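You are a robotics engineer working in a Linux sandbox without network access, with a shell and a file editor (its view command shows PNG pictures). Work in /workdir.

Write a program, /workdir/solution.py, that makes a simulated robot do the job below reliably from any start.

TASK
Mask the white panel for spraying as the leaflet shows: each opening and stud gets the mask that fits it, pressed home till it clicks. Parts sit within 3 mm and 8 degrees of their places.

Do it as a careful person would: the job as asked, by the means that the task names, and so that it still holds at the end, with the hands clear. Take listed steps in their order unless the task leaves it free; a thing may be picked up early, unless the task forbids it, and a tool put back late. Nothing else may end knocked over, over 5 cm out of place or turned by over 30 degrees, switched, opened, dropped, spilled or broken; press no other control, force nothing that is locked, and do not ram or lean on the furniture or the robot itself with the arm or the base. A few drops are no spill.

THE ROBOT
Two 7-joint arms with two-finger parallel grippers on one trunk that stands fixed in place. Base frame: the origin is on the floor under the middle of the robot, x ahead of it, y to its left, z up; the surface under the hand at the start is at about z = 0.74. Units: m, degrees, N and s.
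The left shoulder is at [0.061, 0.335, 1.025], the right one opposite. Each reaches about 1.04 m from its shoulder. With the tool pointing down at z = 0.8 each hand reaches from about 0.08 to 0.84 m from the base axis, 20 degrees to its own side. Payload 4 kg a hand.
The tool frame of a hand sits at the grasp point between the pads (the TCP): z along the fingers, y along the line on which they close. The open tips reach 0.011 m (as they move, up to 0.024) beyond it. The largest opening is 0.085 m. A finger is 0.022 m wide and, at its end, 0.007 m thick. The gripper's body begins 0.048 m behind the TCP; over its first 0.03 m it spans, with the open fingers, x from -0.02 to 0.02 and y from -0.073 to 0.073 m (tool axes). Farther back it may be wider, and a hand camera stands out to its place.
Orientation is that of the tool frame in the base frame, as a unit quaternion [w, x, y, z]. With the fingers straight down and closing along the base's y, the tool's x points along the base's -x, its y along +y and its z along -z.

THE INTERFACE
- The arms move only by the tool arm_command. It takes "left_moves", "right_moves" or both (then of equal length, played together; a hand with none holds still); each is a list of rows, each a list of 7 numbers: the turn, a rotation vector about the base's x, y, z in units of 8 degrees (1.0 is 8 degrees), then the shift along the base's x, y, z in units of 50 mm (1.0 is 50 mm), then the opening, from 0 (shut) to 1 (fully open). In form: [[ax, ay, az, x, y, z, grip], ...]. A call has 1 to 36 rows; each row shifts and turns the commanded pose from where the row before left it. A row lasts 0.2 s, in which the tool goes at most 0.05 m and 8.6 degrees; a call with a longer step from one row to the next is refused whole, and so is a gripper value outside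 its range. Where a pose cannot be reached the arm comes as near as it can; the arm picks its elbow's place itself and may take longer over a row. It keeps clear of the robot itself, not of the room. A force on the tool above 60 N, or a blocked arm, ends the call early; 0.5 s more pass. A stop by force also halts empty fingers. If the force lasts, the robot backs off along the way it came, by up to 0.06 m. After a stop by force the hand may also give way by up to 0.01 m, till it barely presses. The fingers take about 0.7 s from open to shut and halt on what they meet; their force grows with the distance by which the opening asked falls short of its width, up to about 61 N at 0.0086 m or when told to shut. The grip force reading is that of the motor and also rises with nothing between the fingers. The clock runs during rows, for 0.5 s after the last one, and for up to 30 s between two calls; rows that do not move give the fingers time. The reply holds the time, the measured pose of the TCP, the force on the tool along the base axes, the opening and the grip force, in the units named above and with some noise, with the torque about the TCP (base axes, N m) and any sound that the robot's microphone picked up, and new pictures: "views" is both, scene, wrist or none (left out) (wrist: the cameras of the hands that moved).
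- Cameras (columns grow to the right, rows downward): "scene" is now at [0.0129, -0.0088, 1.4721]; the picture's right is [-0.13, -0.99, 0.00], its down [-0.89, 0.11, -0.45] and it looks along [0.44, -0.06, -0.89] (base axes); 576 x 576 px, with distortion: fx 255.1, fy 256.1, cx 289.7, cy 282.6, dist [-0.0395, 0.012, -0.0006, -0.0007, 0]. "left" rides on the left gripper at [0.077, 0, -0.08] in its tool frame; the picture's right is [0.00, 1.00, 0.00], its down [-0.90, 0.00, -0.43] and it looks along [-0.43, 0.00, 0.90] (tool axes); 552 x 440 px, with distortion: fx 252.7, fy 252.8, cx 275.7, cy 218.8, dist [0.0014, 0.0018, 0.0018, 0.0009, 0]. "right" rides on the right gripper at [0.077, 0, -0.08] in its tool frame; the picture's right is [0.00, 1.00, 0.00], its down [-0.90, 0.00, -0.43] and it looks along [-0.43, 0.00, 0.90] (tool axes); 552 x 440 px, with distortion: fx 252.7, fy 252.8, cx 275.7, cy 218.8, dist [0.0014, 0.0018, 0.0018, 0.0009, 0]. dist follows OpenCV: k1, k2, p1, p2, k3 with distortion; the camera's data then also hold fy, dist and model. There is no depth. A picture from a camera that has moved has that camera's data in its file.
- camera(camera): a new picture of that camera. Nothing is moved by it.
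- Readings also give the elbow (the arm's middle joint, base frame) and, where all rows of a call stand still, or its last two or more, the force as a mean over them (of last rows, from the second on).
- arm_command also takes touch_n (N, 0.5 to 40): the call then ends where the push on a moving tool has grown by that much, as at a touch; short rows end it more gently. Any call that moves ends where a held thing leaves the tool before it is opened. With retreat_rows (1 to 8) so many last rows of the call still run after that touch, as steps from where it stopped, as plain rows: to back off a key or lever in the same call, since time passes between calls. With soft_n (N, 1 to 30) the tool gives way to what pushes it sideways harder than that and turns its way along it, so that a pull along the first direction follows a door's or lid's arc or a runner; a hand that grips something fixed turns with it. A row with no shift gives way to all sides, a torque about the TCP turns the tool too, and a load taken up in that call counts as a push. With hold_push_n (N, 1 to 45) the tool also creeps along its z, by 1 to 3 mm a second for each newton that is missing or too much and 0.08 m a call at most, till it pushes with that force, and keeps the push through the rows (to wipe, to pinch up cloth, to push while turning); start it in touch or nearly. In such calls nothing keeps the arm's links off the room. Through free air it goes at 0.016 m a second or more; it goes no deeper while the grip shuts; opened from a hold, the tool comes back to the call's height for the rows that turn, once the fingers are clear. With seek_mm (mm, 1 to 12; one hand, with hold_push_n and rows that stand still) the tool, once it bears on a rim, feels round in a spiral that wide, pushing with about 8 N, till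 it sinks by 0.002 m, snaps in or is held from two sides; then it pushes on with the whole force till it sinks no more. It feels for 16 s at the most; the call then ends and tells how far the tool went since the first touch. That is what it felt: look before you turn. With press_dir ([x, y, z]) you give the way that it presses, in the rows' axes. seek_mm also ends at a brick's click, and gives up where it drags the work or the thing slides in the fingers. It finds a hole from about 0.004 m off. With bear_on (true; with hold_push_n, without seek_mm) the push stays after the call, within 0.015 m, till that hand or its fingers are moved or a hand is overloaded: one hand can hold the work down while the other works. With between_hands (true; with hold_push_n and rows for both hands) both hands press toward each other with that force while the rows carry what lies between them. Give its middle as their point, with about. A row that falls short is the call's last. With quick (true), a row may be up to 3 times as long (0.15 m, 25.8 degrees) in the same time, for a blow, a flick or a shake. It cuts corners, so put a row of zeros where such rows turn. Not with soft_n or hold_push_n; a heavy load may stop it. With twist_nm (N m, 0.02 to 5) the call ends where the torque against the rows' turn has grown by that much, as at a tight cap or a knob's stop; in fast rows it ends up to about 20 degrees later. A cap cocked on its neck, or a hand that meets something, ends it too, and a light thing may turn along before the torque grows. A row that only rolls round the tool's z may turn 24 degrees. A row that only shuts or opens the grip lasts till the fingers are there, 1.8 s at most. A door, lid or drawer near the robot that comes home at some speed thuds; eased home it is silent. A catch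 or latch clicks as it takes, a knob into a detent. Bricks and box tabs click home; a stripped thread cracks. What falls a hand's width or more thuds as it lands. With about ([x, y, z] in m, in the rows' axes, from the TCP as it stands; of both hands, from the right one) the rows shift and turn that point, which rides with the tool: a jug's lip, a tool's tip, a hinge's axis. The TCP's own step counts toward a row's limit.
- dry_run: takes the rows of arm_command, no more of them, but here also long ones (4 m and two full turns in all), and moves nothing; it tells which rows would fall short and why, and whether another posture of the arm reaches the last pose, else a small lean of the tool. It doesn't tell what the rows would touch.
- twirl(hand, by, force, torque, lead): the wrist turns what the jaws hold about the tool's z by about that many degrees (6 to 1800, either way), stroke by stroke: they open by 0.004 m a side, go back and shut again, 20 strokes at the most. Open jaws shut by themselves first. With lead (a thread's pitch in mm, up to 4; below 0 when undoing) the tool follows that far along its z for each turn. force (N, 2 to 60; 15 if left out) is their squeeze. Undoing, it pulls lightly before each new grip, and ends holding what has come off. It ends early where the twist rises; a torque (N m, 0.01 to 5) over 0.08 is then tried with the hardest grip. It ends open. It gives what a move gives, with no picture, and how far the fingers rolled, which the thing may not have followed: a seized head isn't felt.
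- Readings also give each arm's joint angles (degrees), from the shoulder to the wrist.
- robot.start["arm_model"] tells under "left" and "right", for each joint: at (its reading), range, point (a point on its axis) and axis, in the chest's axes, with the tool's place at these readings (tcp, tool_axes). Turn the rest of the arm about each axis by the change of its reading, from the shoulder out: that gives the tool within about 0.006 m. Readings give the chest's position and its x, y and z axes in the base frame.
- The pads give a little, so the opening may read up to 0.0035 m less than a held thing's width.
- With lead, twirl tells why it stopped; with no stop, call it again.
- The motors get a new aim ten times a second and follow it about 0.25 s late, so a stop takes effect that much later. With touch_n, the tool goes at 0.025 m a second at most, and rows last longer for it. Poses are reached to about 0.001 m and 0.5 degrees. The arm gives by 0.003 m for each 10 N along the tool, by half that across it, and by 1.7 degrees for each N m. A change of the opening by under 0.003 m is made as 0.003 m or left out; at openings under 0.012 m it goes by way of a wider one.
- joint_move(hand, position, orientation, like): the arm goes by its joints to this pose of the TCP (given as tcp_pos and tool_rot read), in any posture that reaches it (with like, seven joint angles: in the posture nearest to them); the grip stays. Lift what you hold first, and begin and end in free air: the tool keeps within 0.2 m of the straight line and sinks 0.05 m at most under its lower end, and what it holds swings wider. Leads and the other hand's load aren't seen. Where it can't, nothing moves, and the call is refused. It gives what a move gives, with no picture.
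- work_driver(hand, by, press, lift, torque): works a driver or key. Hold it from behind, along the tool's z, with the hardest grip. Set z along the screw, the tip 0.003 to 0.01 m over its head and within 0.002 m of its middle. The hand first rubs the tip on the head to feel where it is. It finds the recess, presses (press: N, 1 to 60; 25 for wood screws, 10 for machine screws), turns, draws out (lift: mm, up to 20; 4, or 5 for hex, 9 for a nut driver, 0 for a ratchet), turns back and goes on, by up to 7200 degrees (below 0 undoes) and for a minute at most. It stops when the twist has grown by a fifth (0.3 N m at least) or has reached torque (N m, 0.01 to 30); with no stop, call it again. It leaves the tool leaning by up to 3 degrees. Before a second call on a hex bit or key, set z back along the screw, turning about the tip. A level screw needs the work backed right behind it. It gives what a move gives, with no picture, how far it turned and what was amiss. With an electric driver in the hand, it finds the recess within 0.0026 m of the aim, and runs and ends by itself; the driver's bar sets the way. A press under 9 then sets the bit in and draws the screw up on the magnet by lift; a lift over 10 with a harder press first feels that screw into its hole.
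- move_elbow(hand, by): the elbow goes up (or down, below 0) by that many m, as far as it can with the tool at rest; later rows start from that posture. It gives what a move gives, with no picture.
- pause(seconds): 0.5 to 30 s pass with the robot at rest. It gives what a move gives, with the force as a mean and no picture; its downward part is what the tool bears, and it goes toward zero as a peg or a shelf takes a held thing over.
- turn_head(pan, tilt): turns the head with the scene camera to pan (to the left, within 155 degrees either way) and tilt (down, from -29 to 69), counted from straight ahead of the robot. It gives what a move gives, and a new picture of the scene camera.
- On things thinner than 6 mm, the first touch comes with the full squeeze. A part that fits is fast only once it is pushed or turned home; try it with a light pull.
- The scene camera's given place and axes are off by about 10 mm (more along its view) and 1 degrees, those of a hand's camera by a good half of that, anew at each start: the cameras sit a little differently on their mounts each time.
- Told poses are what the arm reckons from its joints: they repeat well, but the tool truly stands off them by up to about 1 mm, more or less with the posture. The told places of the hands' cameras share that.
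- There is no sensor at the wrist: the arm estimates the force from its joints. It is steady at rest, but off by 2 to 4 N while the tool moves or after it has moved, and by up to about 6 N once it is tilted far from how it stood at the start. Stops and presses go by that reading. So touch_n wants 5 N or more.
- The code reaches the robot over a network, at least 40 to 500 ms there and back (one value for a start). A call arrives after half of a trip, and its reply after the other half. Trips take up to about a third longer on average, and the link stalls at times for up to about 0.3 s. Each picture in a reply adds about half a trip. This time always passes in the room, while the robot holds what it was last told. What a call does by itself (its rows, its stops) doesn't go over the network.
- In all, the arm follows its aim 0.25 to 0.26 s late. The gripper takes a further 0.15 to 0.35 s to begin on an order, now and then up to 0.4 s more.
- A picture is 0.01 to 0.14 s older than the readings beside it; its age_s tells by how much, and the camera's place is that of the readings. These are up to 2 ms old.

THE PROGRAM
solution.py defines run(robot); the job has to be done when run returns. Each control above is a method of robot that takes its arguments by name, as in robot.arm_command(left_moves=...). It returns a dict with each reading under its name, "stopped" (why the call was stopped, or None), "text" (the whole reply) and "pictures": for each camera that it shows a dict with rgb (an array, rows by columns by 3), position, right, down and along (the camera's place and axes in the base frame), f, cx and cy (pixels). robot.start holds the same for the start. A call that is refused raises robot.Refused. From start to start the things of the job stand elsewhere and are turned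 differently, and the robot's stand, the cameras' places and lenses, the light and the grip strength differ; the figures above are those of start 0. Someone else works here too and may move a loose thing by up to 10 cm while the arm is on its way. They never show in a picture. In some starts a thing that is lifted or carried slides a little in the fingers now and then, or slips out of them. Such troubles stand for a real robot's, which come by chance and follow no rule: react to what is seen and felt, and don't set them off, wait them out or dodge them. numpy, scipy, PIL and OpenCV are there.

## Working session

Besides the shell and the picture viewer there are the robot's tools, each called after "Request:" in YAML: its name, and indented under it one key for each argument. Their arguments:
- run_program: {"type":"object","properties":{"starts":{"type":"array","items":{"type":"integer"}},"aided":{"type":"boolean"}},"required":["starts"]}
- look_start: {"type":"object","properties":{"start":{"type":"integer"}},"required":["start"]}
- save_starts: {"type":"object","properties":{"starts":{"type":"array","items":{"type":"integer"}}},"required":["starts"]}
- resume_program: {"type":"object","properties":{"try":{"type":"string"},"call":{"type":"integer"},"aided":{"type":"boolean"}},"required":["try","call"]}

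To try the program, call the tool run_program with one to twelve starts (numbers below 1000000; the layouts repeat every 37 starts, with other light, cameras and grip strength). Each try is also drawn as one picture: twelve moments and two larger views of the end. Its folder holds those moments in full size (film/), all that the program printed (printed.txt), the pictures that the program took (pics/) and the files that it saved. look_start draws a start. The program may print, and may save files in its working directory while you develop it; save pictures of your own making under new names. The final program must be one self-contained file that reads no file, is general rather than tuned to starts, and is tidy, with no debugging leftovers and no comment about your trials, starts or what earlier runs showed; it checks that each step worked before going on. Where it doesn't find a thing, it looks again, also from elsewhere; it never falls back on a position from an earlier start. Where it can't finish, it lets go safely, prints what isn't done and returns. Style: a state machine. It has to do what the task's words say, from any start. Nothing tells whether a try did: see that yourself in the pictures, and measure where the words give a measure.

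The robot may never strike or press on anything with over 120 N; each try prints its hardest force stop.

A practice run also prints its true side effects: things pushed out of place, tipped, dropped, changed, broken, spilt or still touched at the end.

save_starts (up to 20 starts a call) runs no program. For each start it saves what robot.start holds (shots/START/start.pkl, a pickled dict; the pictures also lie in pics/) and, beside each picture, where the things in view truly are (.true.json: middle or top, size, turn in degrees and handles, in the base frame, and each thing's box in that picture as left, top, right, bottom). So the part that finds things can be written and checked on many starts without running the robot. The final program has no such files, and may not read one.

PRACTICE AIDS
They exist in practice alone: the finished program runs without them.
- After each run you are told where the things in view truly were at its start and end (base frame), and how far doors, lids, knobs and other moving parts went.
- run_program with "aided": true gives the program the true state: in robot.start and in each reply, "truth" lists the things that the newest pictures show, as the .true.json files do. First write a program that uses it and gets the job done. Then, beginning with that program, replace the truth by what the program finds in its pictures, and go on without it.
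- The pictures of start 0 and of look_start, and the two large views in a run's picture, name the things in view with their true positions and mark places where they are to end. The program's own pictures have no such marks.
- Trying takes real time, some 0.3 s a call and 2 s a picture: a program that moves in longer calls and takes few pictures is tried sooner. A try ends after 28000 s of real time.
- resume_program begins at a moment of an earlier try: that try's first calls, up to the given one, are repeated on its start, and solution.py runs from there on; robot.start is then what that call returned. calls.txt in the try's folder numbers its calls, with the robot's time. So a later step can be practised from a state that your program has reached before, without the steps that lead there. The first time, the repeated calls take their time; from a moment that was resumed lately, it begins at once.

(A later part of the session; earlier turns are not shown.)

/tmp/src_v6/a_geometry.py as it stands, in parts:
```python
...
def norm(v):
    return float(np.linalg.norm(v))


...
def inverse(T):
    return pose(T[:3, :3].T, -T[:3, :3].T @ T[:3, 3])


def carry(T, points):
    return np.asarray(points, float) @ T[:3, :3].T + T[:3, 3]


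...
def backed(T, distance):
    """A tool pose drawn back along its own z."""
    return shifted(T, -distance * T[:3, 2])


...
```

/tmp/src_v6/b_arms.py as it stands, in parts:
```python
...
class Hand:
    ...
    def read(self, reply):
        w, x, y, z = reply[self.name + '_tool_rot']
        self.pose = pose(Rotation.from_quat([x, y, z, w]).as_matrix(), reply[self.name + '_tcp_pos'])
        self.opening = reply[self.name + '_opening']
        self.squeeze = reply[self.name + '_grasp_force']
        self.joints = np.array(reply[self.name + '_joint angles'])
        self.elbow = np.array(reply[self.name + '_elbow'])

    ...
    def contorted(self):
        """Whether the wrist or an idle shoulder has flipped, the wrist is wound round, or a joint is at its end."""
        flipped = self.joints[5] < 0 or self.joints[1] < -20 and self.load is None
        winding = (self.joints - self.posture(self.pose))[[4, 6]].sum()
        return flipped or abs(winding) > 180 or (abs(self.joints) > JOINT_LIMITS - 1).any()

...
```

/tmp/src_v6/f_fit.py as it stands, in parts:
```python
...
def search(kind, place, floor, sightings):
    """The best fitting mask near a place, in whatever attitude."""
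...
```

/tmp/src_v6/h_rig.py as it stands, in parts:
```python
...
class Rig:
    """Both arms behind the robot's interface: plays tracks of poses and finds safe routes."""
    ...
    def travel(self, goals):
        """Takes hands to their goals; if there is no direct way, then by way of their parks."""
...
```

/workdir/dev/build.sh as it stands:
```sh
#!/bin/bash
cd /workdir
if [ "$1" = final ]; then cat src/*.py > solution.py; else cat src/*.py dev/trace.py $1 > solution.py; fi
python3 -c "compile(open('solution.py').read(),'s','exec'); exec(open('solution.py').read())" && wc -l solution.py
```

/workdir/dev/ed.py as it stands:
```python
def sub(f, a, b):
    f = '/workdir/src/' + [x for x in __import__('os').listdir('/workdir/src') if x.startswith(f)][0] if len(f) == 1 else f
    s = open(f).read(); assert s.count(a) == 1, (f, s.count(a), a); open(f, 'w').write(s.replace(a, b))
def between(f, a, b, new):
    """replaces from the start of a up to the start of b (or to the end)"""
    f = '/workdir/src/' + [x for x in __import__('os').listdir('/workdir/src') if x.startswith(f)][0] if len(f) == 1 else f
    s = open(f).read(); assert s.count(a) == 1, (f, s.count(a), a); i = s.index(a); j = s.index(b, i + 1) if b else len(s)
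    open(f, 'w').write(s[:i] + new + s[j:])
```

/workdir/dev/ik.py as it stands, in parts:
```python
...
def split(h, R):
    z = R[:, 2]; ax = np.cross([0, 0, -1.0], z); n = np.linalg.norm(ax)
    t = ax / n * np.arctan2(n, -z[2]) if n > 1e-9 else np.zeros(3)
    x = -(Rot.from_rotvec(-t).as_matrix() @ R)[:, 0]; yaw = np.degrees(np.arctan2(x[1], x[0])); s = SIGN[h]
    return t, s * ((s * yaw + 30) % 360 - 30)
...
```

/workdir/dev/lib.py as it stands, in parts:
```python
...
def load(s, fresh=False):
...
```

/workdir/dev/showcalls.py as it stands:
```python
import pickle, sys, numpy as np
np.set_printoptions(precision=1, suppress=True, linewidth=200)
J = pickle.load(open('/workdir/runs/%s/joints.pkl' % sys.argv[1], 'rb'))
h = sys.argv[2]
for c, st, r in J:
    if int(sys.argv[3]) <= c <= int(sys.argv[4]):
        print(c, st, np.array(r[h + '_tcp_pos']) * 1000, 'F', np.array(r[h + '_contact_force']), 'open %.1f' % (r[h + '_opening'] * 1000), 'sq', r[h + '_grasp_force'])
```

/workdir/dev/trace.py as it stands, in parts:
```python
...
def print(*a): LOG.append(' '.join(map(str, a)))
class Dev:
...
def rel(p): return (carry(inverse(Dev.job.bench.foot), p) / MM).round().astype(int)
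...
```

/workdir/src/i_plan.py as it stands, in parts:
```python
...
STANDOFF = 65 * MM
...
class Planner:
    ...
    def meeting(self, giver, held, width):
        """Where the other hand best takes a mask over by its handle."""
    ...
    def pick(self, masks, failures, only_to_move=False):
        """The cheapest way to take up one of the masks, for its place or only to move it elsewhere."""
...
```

```bash
cd /workdir && cut -c1-200 runs/065_start498/log.txt | tail -32; python dev/showcalls.py 065_start498 left 76 100; python - <<'E'
import pickle, numpy as np
np.set_printoptions(precision=0, suppress=True, linewidth=200)
J = pickle.load(open('/workdir/runs/065_start498/joints.pkl', 'rb'))
for c, st, r in J:
    if 76<=c<=100: print(c, st, np.array(r['left_joint angles']), np.array(r['right_joint angles']))
E
```

```text
    reg 130 [ 0.4 -0.7 -0.4 -1.  -2.7 -2.4]
    reg 320 [ 2.9 -1.2 -1.3  0.2  1.9 -1.4]
    fit 0.95 d [ 0.2 -0.5 -0.9] 0.3deg 
    press 8:1.5[0.4,-0.1] 10(-3,2) o12.0 | 22:0.3[0.2,0.3] 24(-5,2) o12.0* | 3:0.3[0.3,0.3] 5(-2,0) o12.0*
    fit 0.91 d [ 0.3  0.3 -0.4] 0.5deg 
[43 74s] PICK purple [-183  304    8] tilt 97 left cost 1.8 lean 3 pitch 100 w 31 gap 4.0 
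    reg 26 [-0.9  0.3 -0.2  0.  -3.6 -0.1]
    fit 0.92 d [-0.5  0.2 -0. ] 0.3deg 
[51 92s] HAND_OVER left open 29.6 pitch 100
    fit 0.85 d [-0.  -4.4 -0.7] 2.7deg 
    fit 0.85 d [-0.  -3.3 -0.7] 3.6deg 
[62 113s] SEAT right open 11.6 pitch 0
    reg 153 [ 1.8 -0.2  0.1 -0.2 -0.  -0.7]
    reg 250 [-1.2  0.5 -1.4  2.9  3.8 -1.6]
    fit 0.90 d [ 0.   0.8 -2.8] 0.4deg 
    fit 0.90 d [ 0.   0.8 -2.8] 0.6deg 
    press 8:0.7[0.1,-0.0] 8(-2,-3) o12.0 | 22:-0.5[-0.3,-0.1] 24(-3,-4) o12.0* | 3:-0.5[-0.2,-0.0] 4(-3,-2) o12.0*
    fit 0.94 d [ 0.5  0.1 -0.5] 0.6deg 
[78 146s] PICK purple [ 34 151   8] tilt 96 left cost 5.4 lean 36 pitch 60 w 31 gap 4.0 
    reg 182 [-0.9 -0.8  0.1 -2.5  3.  -0. ]
    fit 0.89 d [0.1 0.2 0. ] 1.1deg 
[86 162s] HAND_OVER left open 29.6 pitch 60
    UNFLIP left [-13.  -3.   7. 122. 148. -82. -51.]
    JOINT_MOVE left
    fit 0.91 d [-0.  -2.9  0.2] 1.5deg 
[101 199s] SEAT right open 22.0 pitch 20
    reg 213 [ 0.3 -1.6 -0.7 -3.7  1.  -0.8]
    reg 242 [-1.  -0.9  0.2 -3.8  4.9  0.4]
    fit 0.95 d [ 0.4  0.9 -2.2] 1.4deg 
    press 8:1.9[0.0,0.2] 10(-3,-3) o23.2 | 22:1.1[-0.4,0.1] 26(-5,-5) o23.2 | 34:-0.3[-1.3,0.1] 39(-9,-7) o23.2* | 3:-0.3[-0.8,0.3] 6(-5,-3) o23.2*
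    fit 0.93 d [-0.2 -0.5 -0.4] 0.8deg 
END calls 118 sim 231 real 192 seated 3
76 seat [470.4  39.5 817. ] F [-1.4  1.1 -1.9] open 85.2 sq 0.1
77 seat [470.4  39.5 817. ] F [-1.4  1.1 -1.9] open 85.2 sq 0.0
79 pick [615.9 290.3 819.9] F [ 2.3  2.8 -1.5] open 39.2 sq 0.1
81 pick [611.5 272.7 797.1] F [ 3.1  2.4 -2.8] open 39.2 sq 0.2
82 pick [611.6 272.8 796.1] F [ 2.8  3.1 -2.8] open 39.2 sq 0.2
83 pick [611.6 272.8 797.4] F [ 4.4  2.5 -2. ] open 39.2 sq 0.1
84 pick [609.4 252.5 769.7] F [3.4 4.3 0.8] open 39.2 sq 0.0
85 pick [610.9 252.7 770.2] F [6.3 4.3 2.7] open 29.6 sq 61.4
86 pick [608.9 251.6 793.4] F [ 2.8  2.6 -3. ] open 29.6 sq 61.8
87 hand_over [559.  251.9 959.8] F [ 4.3  1.1 -2.6] open 29.6 sq 61.6
88 hand_over [ 272.8  237.4 1045.7] F [ 3.3  1.9 -2.3] open 29.6 sq 61.7
89 hand_over [ 543.   609.8 1305. ] F [-3.7 -1.3 -3.3] open 29.6 sq 61.9
90 hand_over [358.6 439.5 991.5] F [-0.1  2.  -2. ] open 29.6 sq 61.4
91 hand_over [399.9 399.8 960. ] F [ 0.5  0.5 -3.5] open 29.6 sq 61.5
92 hand_over [472.6 120.4 853.6] F [ 2.9  2.1 -2.2] open 29.6 sq 61.9
95 hand_over [472.6 120.3 853.7] F [ 3.5  1.8 -2. ] open 29.6 sq 61.9
96 hand_over [472.6 120.3 853.7] F [ 3.6  1.8 -2.1] open 29.6 sq 62.5
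97 hand_over [472.6 120.3 853.7] F [ 3.8  1.7 -1.9] open 29.6 sq 61.8
98 hand_over [472.6 120.3 853.7] F [ 3.7  1.6 -1.9] open 29.6 sq 61.3
99 hand_over [473.4 120.6 853.8] F [ 5.7  2.8 -1.6] open 29.2 sq 62.3
100 hand_over [472.5 120.5 853.7] F [ 3.5  2.  -2.1] open 38.0 sq 0.0
76 seat [  59.   63.  -16.  119.  103.   86. -135.] [ 19.  59. -35.  63.  32.  66.  37.]
77 seat [  59.   63.  -16.  119.  103.   86. -135.] [ 19.  56. -36.  61.  31.  71.  38.]
79 pick [-12.  56.   4.  70. 142. -74. -48.] [-61.  24. -66. 110.  24.  62. 115.]
81 pick [-10.  57.   4.  74. 140. -70. -48.] [-61.  24. -66. 110.  24.  62. 115.]
82 pick [-11.  57.   4.  74. 140. -70. -47.] [-61.  24. -66. 110.  24.  62. 115.]
83 pick [-10.  57.   4.  73. 140. -70. -47.] [-61.  24. -66. 110.  24.  62. 115.]
84 pick [ -9.  59.   4.  76. 138. -66. -46.] [-61.  24. -66. 110.  24.  62. 115.]
85 pick [ -9.  59.   4.  76. 138. -66. -46.] [-61.  24. -66. 110.  24.  62. 115.]
86 pick [ -8.  57.   4.  76. 139. -68. -48.] [-61.  24. -66. 110.  24.  62. 115.]
87 hand_over [ -9.  38.   4.  80. 143. -79. -56.] [-61.  24. -66. 110.  24.  62. 115.]
88 hand_over [-13.  -3.   7. 122. 148. -82. -51.] [-61.  24. -66. 110.  24.  62. 115.]
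89 hand_over [-11.  -3.  10. 122. 148.  35. -51.] [-61.  24. -66. 110.  24.  62. 115.]
90 hand_over [ -7.  -3.  13. 122.   0.  50.  98.] [-61.  24. -66. 110.  24.  62. 115.]
91 hand_over [-57.  20. -58. 110.  20.  60. 120.] [-61.  24. -66. 110.  24.  62. 115.]
92 hand_over [-11.  39. -18. 112. -49.  39. -52.] [  7.  35. -22. 102. -44.  36. -79.]
95 hand_over [-11.  39. -18. 112. -49.  39. -52.] [  7.  39. -25. 103. -47.  31. -75.]
96 hand_over [-11.  39. -18. 112. -49.  39. -52.] [  7.  38. -25. 103. -47.  31. -75.]
97 hand_over [-11.  39. -18. 112. -49.  39. -52.] [  7.  38. -25. 104. -48.  30. -75.]
98 hand_over [-11.  39. -18. 112. -49.  39. -52.] [  9.  42. -26. 102. -49.  26. -74.]
99 hand_over [-11.  39. -18. 112. -49.  39. -52.] [  9.  43. -27. 103. -49.  26. -73.]
100 hand_over [-11.  39. -18. 112. -49.  39. -52.] [  9.  43. -27. 103. -49.  25. -73.]
```

```bash
cd /workdir && cat src/g_bench.py | sed -n 1,140p; python - <<'E'
import pickle, glob, numpy as np
# how often was an arm straightened while it held a mask?
n=0; tot=0
for f in sorted(glob.glob('/workdir/runs/0[4-6]*/log.txt')):
    L=open(f).read().splitlines(); cur=''
    if not any(l.startswith('END') and 'seated 13' in l for l in L): continue
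    tot+=1
    for l in L:
        if l.startswith('['): cur=l
        if 'UNFLIP' in l:
            h=l.split()[1]
            if ('%s open'%h) in cur: n+=1; print(f.split('/')[-2], cur[:60], l.strip())
print(n, tot)
E
```

```text
# ---------------------------------------------------------------- the bench and what lies on it

# In mm from the middle of the panel's foot: plate, panel, clamps, racks, rack pegs, the neighbour's nozzle stand.
FIXTURES = np.array([(-75, -130, 0, 75, 130, 12), (-65, -110, 12, 65, 110, 42),
                     (-14, 111, 12, 14, 128, 30), (-14, -128, 12, 14, -111, 30),
                     (-125, 170, 0, 75, 280, 14), (-125, -280, 0, 75, -170, 14),
                     (-62, -227, 14, -58, -223, 24), (-97, -191, 14, -93, -187, 24),
                     (-97, -263, 14, -93, -259, 24), (5, -510, 0, 45, -412, 40)]).reshape(-1, 2, 3) * MM
POCKETS = ((45, 225, 15, 29), (-5, 197, 6, 13), (-5, 253, 6, 13), (45, -225, 12, 12), (-5, -199, 7, 7),
           (-5, -251, 7, 7), (-52, 199, 4, 4), (-52, 251, 4, 4), (-97, 199, 4, 4), (-97, 251, 4, 4))
# The rack's pocket for the window mask, which is wide enough for a small mask to lie in.
TROUGH = np.array([(30, 196, 3), (60, 254, 14)]) * MM
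LEAFLET_HALF, LEAFLET_DEPTH, LEAFLET_HEIGHT, LEAFLET_SLOPE = 0.21, 0.195, 0.265, 1.75
NEIGHBOURS_LEAFLETS = ((0.11, -0.62), (0.11, 0.76))
TABLE_FRONT, WALL = -0.21, 0.31
MAP_CORNER, MAP_SHAPE = np.array([0.1, -0.9]), (1100, 1800)
LEAST_SCORE = 0.68


class Relief:
    """A map of heights with cells of 1 mm, and its versions with the obstacles widened."""

    def __init__(self, heights=None):
        self.heights = np.full(MAP_SHAPE, TABLE_Z, np.float32) if heights is None else heights.copy()
        self.widened = {}

    def add(self, points, cut=False):
        """Raises the map (or cuts it down) to the points' greatest height, all over their convex footprint."""
        cells = (points[:, :2] - MAP_CORNER) / MM
        low = np.clip(cells.min(0).astype(int), 0, MAP_SHAPE)
        patch = self.heights[low[0]:max(0, int(cells[:, 0].max()) + 2), low[1]:max(0, int(cells[:, 1].max()) + 2)]
        if patch.size:
            hull = cv2.convexHull(np.round(cells - low)[:, ::-1].astype(np.int32))
            drawn = cv2.fillConvexPoly(patch.copy(), hull, float(points[:, 2].max()))
            patch[:] = drawn if cut else np.maximum(patch, drawn)

    def add_box(self, frame, box, cut=False):
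        self.add(carry(frame, list(itertools.product(*np.transpose(box)))), cut)

    def add_leaflet(self, frame):
        for x in np.arange(0, LEAFLET_DEPTH, 2 * MM):
            top = min(LEAFLET_HEIGHT, LEAFLET_SLOPE * (x + 2 * MM))
            self.add_box(frame, [(x, -LEAFLET_HALF, 0), (x + 2 * MM, LEAFLET_HALF, top)])

    def at(self, points, widen=0):
        """The greatest height within so many mm of each point; the least, if they are negative."""
        if widen not in self.widened:
            shape = cv2.MORPH_ELLIPSE if widen < 6 else cv2.MORPH_RECT
            disc = cv2.getStructuringElement(shape, (2 * abs(widen) + 1,) * 2)
            self.widened[widen] = (cv2.dilate if widen > 0 else cv2.erode)(self.heights, disc)
        cells = np.round((np.asarray(points)[..., :2] - MAP_CORNER) / MM).astype(int)
        return self.widened[widen][cells[..., 0].clip(0, MAP_SHAPE[0] - 1), cells[..., 1].clip(0, MAP_SHAPE[1] - 1)]

    def room(self, points, widen):
        """How far the lowest of the points stays above the map."""
        return float((points[..., 2] - self.at(points, widen)).min())


class Bench:
    """The work place as far as it is known: the panel, its surroundings, and the masks."""

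    def __init__(self):
        self.loose, self.seated, self.studs, self.clutter = [], {}, [], []
        self.panel = self.foot = self.rim = self.fixtures = self.leaflets = self.ground = self.support = None
        self.fixed = Relief(Relief().heights + 0.12)
        self.relief_key = self.last_relief = None

    def set_up(self, panel, leaflet=None):
        """Draws the fixed things; while the leaflet's place is unknown, it may be anywhere behind the panel."""
        self.panel, self.foot = panel, shifted(panel, Z * (TABLE_Z - PANEL_TOP))
        self.rim = self.foot @ pose(p=(*TROUGH.mean(0)[:2], TROUGH[1, 2]))
        self.fixtures = [(self.foot, FIXTURES)]
        self.studs = [Mask(STUD, panel @ place) for place in STUD.places]
        self.ground = Relief()
        for box in FIXTURES[[0, 1, 4, 5]]:
            self.ground.add_box(self.foot, box)
        self.support = Relief(self.ground.heights)
        for x, y, hx, hy in POCKETS:
            self.support.add_box(self.foot, np.array([(x - hx, y - hy, 3), (x + hx, y + hy, 3)]) * MM, cut=True)
        self.fixed = Relief()
        for box in list(FIXTURES) + [[(WALL, -1.5, 0), (1, 1.5, 0.6)]]:
            self.fixed.add_box(self.foot, box)
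        guesses = [(0.085, -0.09), (0.085, 0.09)] if leaflet is None else []
        self.leaflets = [self.foot @ flat_pose(x, y, 0, 0) for x, y in list(NEIGHBOURS_LEAFLETS) + guesses]
        self.leaflets += [] if leaflet is None else [leaflet]
        for frame in self.leaflets:
            self.fixed.add_leaflet(frame)
        if leaflet is not None:
            sheet = np.array([[(0, -LEAFLET_HALF, -3 * MM), (0.306, LEAFLET_HALF, 0)]])
            self.fixtures.append((leaflet @ pose(spin(-Y * np.arctan(LEAFLET_SLOPE))), sheet))
        self.relief_key = None

    def point(self, x, y, z=0):
        return carry(self.foot, (x, y, z))

    def place(self, kind, index):
        return self.panel @ kind.places[index]

    def free_places(self, kind):
        return [index for index in range(len(kind.places)) if (kind, index) not in self.seated]

    def in_trough(self, place):
        return box_distance(carry(inverse(self.foot), [place]), TROUGH[None]) < 9 * MM

    def sunk(self, mask):
        """The pose of a mask's body, from the middle of the trough's rim; None unless it lies sunk in there."""
        body = inverse(self.rim) @ mask.pose @ pose(p=Z * mask.kind.top / 2)
        return body if body[2, 3] < 0 and self.in_trough(mask.middle) else None

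    def dark_holes(self):
        holes = [(x, y, r, r) for x, y, r in ROUND_HOLES] + list(SQUARE_HOLES[len(self.seated) > 0:])
        return [(self.panel, np.array([[(x - a, y - b, -1), (x + a, y + b, 0)] for x, y, a, b in holes]) * MM)]

    def register(self, view, held=()):
        """Corrects a view's camera by the panel and the racks; returns how many of their marks agree."""
        solids = [(mask.pose, mask.kind.boxes + [[-1.5 * MM], [1.5 * MM]]) for mask in self.things() + list(held)]
        return register(view, self.panel, BENCH_MARKS, 2 * ARM_SLACK, (4, 2, 1.5), solids)[0]

    def floor(self, points):
        """What each point may rest on; one that seems to lie deep in a wall is taken to be beside it."""
        near = self.support.at(points, -2)
        return np.where(points[:, 2] > near - 3 * MM, near, self.support.at(points, -6))

    def things(self):
        return self.studs + list(self.seated.values()) + self.loose

    def relief(self, without=()):
        masks = [mask for mask in self.things() if mask not in without]
        key = [mask.pose.tobytes() for mask in masks] + [len(self.clutter)]
        if key != self.relief_key:
            self.relief_key, self.last_relief = key, Relief(self.fixed.heights)
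            for mask in masks:
                for piece in mask.kind.pieces:
                    self.last_relief.add(carry(mask.pose, piece))
            for points in self.clutter:
                self.last_relief.add(points)
        return self.last_relief

054_start381 [179 347s] RECOVER right open 0.0 pitch 80 UNFLIP right [ 66. -18.  70. 123.  12.  40.  53.]
1 22
```

```bash
cd /workdir && cat > solution.py <<'E'
def run(robot):
    s = robot.start
    print(s['text'][:1500])
E
```

```text
(no output)
```

Request:
resume_program:
  try: "064_start498"
  call: 90

```text
start 498: the program ran to its end; ended at 186 s after 0 calls; force stops 0; side effects: mk slot on the floor; picture: runs/066_start498/film.png
truly, at the start (base frame, m): window mask middle [0.501, 0.425, 0.755], turned -27.0 degrees; slot mask middle [0.392, 0.404, 0.748], turned -135.0 degrees; slot mask middle [0.609, 0.251, 0.748], turned 172.0 degrees; large masking plug middle [0.454, -0.05, 0.757], turned 85.0 degrees; medium masking plug middle [0.441, -0.223, 0.749], turned 74.0 degrees; medium masking plug middle [0.52, -0.047, 0.749], turned -136.0 degrees; masking cap middle [0.4, -0.081, 0.746], turned 44.0 degrees; masking cap middle [0.48, 0.005, 0.746], turned -94.0 degrees; masking cap middle [0.43, -0.1, 0.746], turned -116.0 degrees; small masking plug middle [0.398, 0.144, 0.747], turned -82.0 degrees; small masking plug middle [0.416, 0.336, 0.747], turned -71.0 degrees; small masking plug middle [0.449, 0.087, 0.747], turned 98.0 degrees; small masking plug middle [0.397, 0.273, 0.747], turned -95.0 degrees; sample cover middle [0.485, 0.56, 0.755], turned 0.0 degrees; retaining ring middle [0.49, -0.31, 0.748], turned 90.0 degrees
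truly, at the end (base frame, m): window mask middle [0.611, 0.13, 0.79], turned -90.0 degrees; slot mask middle [0.575, 0.018, 0.79], turned -91.0 degrees; slot mask middle [0.19, 0.236, 0.052], turned 51.0 degrees; large masking plug middle [0.454, -0.05, 0.757], turned 85.0 degrees; medium masking plug middle [0.441, -0.223, 0.749], turned 74.0 degrees; medium masking plug middle [0.52, -0.047, 0.749], turned -136.0 degrees; masking cap middle [0.4, -0.081, 0.746], turned 44.0 degrees; masking cap middle [0.48, 0.005, 0.746], turned -94.0 degrees; masking cap middle [0.43, -0.1, 0.746], turned -116.0 degrees; small masking plug middle [0.398, 0.144, 0.747], turned -82.0 degrees; small masking plug middle [0.416, 0.336, 0.747], turned -71.0 degrees; small masking plug middle [0.449, 0.087, 0.747], turned 98.0 degrees; small masking plug middle [0.397, 0.273, 0.747], turned -95.0 degrees; retaining ring middle [0.49, -0.31, 0.748], turned 90.0 degrees; leaflet middle [0.775, 0.062, 0.873], turned -88.0 degrees; clogged nozzle middle [0.6, -0.337, 0.762], turned 90.0 degrees
truly, parts that move: brown mailer right inner wall turns from 90 (shut) to 0 (open) degrees: 0 at the start, 0 to 0 on the way, 0 at the end
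time: 185.6
left_tcp_pos: [0.4609, 0.1669, 0.8713]
left_tool_rot: [0.26, 0.857, 0.426, -0.128]
left_contact_force: [3.7, 2.2, -2.1]
left_torque: [-0.27, 0.36, -0.24]
left_opening: 0.0
left_grasp_force: 46.3
left_joint angles: [-17.2, 33.6, -22.3, 112.7, -34.8, 40.1, -26.7]
left_elbow: [0.279, 0.4041, 1.3769]
right_tcp_pos: [0.4631, -0.0369, 0.9266]
right_tool_rot: [-0.256, 0.857, -0.428, -0.13]
right_contact_force: [-1.1, 0.6, 1.8]
right_torque: [-0.34, -0.19, -0.4]
right_opening: 0.0296
right_grasp_force: 0.0
right_joint angles: [-3.6, 30.6, -29.3, 105.0, -27.3, 38.6, -53.5]
right_elbow: [0.2707, -0.3502, 1.388]
left joints allow a turn about the tool's z of: [300.0, -170.0]
right joints allow a turn about the tool's z of: [140.0, -310.0]
chest position: [0.0, 0.0, 1.0248]
chest axes: [[1.0, 0.0, 0.0], [0.0, 1.0, 0.0], [0.0, 0.0, 1.0]]
head pan, tilt: [14.6, 50.1]
heard: thud
stopped in row 24 (left hand): the held thing left the tool; the commanded pose is now the measured one
```

```bash
cd /workdir && cp dev/final_v6.py solution.py; sed -n 140,160p src/g_bench.py; sed -n 84,95p runs/065_start498/calls.txt; grep -n "TABLE_FRONT" src/*.py
```

```text
    def headroom(self, points):
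        """The room that a moving hand has beyond its safety margin."""
        return self.relief().room(points, 15) - 15 * MM

    def votes(self, views, colour, points):
        """For each point, how many views show the colour there and how many have it in sight."""
        hits, sights = np.zeros((2, len(points)))
        for view in views:
            pixels, lines = view.project(points), points - view.eye
            distances = np.linalg.norm(lines, axis=1)
            open_to_view = view.inside(pixels, 1) & (lines @ view.camera[:3, 2] > 0.5 * distances)
            cover = view.to_solids(lines / distances[:, None], self.fixtures + view.grippers, points[0], 2)
            open_to_view &= cover > distances
            sights += open_to_view
            hits += open_to_view & (map_coordinates(view.shows(colour), pixels.T[::-1], order=0) > 0)
        return hits, sights

    def find_leaflet(self, views):
        """The leaflet's front edge: behind it no view shows the bare table."""
        xs, ys = np.arange(0.04, 0.26, 2 * MM), np.arange(-0.38, 0.35, 2 * MM)
84 158.6 s arm_command
85 160.2 s arm_command
86 162.0 s arm_command
87 164.0 s arm_command
88 166.6 s arm_command
89 171.6 s arm_command
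90 176.6 s arm_command
91 180.8 s joint_move
92 187.5 s arm_command
93 187.6 s camera
94 187.7 s camera
95 189.3 s arm_command
src/g_bench.py:17:TABLE_FRONT, WALL = -0.21, 0.31
src/g_bench.py:189:        grid = carry(self.foot, level_grid(np.arange(TABLE_FRONT, WALL - 0.02, cell), np.arange(-0.56, 0.53, cell), 0))
```

```bash
cd /workdir && grep -n -A8 "def carrying_grip" src/*.py; python - <<'E'
import pickle, glob, numpy as np, re, os
np.set_printoptions(precision=0, suppress=True, linewidth=200)
for f in sorted(glob.glob('/workdir/runs/0*/log.txt')):
    d=os.path.dirname(f)
    L=open(f).read().splitlines()
    if not any('left the tool' in l for l in L) or not os.path.exists(d+'/joints.pkl'): continue
    J=pickle.load(open(d+'/joints.pkl','rb'))
    panel=None; cur=''; pick=''
    for i,l in enumerate(L):
        m=re.search(r'panel \[\s*([-\d.]+)\s+([-\d.]+)',l)
        if m: panel=np.array([float(m[1]),float(m[2])])
        if l.startswith('['): cur=l
        if '] PICK' in l: pick=l
        if l.strip().startswith('stopped:') and 'left the tool' in l:
            h=re.search(r'\((left|right) hand',l)[1]
            nxt=next((x for x in L[i:] if x.startswith('[') ),None)
            if not nxt or panel is None: continue
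            call=int(re.match(r'\[(\d+)',nxt)[1])
            r=[r for c,st,r in J if c<=call][-1]
            p=np.array(r[h+'_tcp_pos'])*1000-[*panel,740]
            col=pick.split('PICK ')[1].split()[0]
            np_=[x for x in L[i:] if '] PICK '+col in x][:1]
            st=cur.split('] ')[1][:34]
            pos=re.search(r'\[\s*(-?\d+)\s+(-?\d+)\s+(-?\d+)\]',np_[0].split('PICK')[1]).groups() if np_ else None
            print(d[-12:],col,st,'tcp',p,'next',pos, 'd %.0f'%np.hypot(int(pos[0])-p[0],int(pos[1])-p[1]) if pos else '')
E
```

```text
src/e_masks.py:70:def carrying_grip(kind):
src/e_masks.py-71-    """The opening to ask for; a cap is hollow rubber and gets half the squeeze."""
src/e_masks.py-72-    return 6 * MM if kind is CAP else 0.0
src/e_masks.py-73-
src/e_masks.py-74-
src/e_masks.py-75-def as_held(load, opening):
src/e_masks.py-76-    """The shape between the fingers: a mask is squashed along the closing line, and a cap turns oval."""
src/e_masks.py-77-    kind, flat, bulge = load.kind, opening / (opening + 1.1 * MM) if load.kind.round else 0.945, 1
src/e_masks.py-78-    if kind is CAP:
/022_start12 red HAND_OVER right open 13.7 pitch 90 tcp [-120.  -64.   73.] next ('-131', '-32', '7') d 34
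/025_start15 blue PICK blue [95 57  9 tcp [92. 45. 38.] next ('96', '86', '9') d 41
/025_start18 red SEAT left open 11.5 pitch 0 tcp [-84.  -7. 123.] next ('-105', '26', '7') d 39
/025_start19 blue HAND_OVER right open 19.7 pitch 90 tcp [-115.   -2.   77.] next ('-113', '10', '10') d 12
s/025_start4 blue HAND_OVER right open 20.0 pitch 80 tcp [ -85. -257.  111.] next ('-124', '-346', '10') d 98
s/025_start4 yellow PICK yellow [-179 -279    7 tcp [-167. -281.   52.] next ('-192', '-272', '12') d 27
/026_start10 black SEAT left open 11.8 pitch 0 tcp [ 31. 100. 108.] next ('27', '188', '29') d 88
s/026_start9 blue PICK blue [-37  51  58 tcp [-38.  51. 111.] next None 
/030_start17 purple HAND_OVER left open 29.7 pitch 100 tcp [-102.   30.  105.] next ('-128', '69', '7') d 47
/030_start37 purple SEAT right open 11.5 pitch 0 tcp [-101. -159.  123.] next ('-89', '-86', '15') d 74
/030_start37 red HAND_OVER right open 13.7 pitch 90 tcp [-137.   78.   78.] next ('-161', '87', '8') d 26
/030_start43 red PICK red [-181   13    7 tcp [-189.    6.   52.] next ('-198', '-1', '7') d 11
/030_start51 blue PICK blue [  81 -162   10 tcp [  90. -163.   56.] next ('45', '-152', '10') d 46
/030_start81 yellow SET_DOWN left open 9.9 pitch 87 tcp [-147.    9.  130.] next ('-133', '66', '7') d 59
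/030_start81 red SEAT left open 11.6 pitch 10 tcp [  4. 215. 128.] next ('-20', '210', '21') d 24
/036_start44 yellow SET_DOWN left open 9.6 pitch 86 tcp [ 55.  38. 113.] next ('100', '40', '7') d 45
/036_start50 purple PICK purple [ 88 325   8 tcp [ 78. 333.  51.] next ('-65', '339', '8') d 143
/036_start50 yellow HAND_OVER right open 9.1 pitch 90 tcp [-125.    5.   76.] next ('-131', '-1', '7') d 9
/036_start52 red SEAT left open 11.7 pitch 0 tcp [-49. 234. 126.] next ('-160', '330', '8') d 147
/036_start52 red SET_DOWN right open 32.4 pitch 92 tcp [-113.   62.   79.] next ('-114', '15', '8') d 47
/045_start23 red PICK red [ 40 207  15 tcp [ 41. 205.  44.] next ('42', '210', '10') d 6
/045_start23 red PICK red [ 42 210  10 tcp [ 45. 216.  53.] next ('43', '207', '12') d 9
046_start134 red PICK red [-160    0    7 tcp [ 50. 235.  59.] next ('48', '206', '15') d 29
046_start134 yellow PICK yellow [ 39 224   9 tcp [ 43. 223.  40.] next ('-130', '50', '7') d 245
046_start171 red PICK red [ 40 230  10 tcp [ 39. 224.  54.] next ('39', '229', '10') d 5
/046_start23 yellow PICK yellow [-150 -167    7 tcp [-119. -113.  104.] next ('-150', '-106', '7') d 32
053_start375 black SEAT left open 11.5 pitch 0 tcp [-18. 160.  96.] next ('-60', '266', '29') d 114
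054_start381 blue PICK blue [ -95 -112   10 tcp [ -97. -107.   51.] next ('-90', '-117', '10') d 13
054_start382 red SET_DOWN left open 32.5 pitch 91 tcp [93.  2. 99.] next ('87', '3', '8') d 6
054_start385 black PICK black [-120   52   13 tcp [-114.   53.   59.] next ('-140', '49', '13') d 26
054_start386 red HAND_OVER right open 13.6 pitch 90 tcp [-127.  -13.   90.] next ('-158', '31', '7') d 54
054_start386 red HAND_OVER right open 13.6 pitch 90 tcp [-105.  -13.   94.] next ('-107', '-39', '7') d 26
055_start388 blue HAND_OVER right open 19.8 pitch 90 tcp [  10. -169.  108.] next ('18', '-202', '23') d 34
055_start388 red HAND_OVER right open 13.7 pitch 90 tcp [-104.  -16.  102.] next ('-73', '295', '7') d 312
055_start392 red HAND_OVER left open 13.5 pitch 90 tcp [-100.  -22.  122.] next ('-180', '240', '8') d 274
062_start430 yellow PICK yellow [ 43 224   9 tcp [ 46. 227.  34.] next ('43', '227', '9') d 3
062_start477 yellow PICK yellow [ 47 223   9 tcp [ 42. 222.  33.] next ('47', '222', '9') d 5
```

```bash
cd /workdir && python - <<'E'
import sys; sys.path.insert(0,'dev')
from ed import sub
sub('h', '''    def lift_elbow(self, hand):
''', '''    def approach(self, taker, goals):
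        """Travels; a taker's arm that arrives contorted is put right now, so that no mask is swung about for that."""
        self.travel(goals)
        if taker.contorted():
            self.travel(goals)

    def lift_elbow(self, hand):
''')
sub('j', '''        rig.travel({hand: backed(tool, STANDOFF), idle: idle.park})
''', '''        rig.approach(hand, {hand: backed(tool, STANDOFF), idle: idle.park})
''')
sub('j', '''        rig.travel({giver: meeting.place @ inverse(mask.pose), taker: backed(meeting.place @ meeting.tool, STANDOFF)})
''', '''        rig.approach(taker, {giver: meeting.place @ inverse(mask.pose),
                             taker: backed(meeting.place @ meeting.tool, STANDOFF)})
''')
E
cat > dev/carry.py <<'E'


_play = Rig.play
def play(self, tracks, **options):
    for hand, track in tracks.items():
        if hand.load is not None and len(track) > 0:
            P = np.array([rel(carry(T @ hand.load.pose, hand.load.kind.middle)) for T in [hand.pose] + list(track)])
            if norm(P[-1] - P[0]) > 40 or len(P) > 10:
                print('    CARRY %s %s rows %d from %s to %s minx %d maxz %d' % (Dev.state, hand.name, len(P), P[0], P[-1], P[:, 0].min(), P[:, 2].max()))
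    return _play(self, tracks, **options)
Rig.play = play
E
dev/build.sh dev/carry.py
```

```text
2426 solution.py
```

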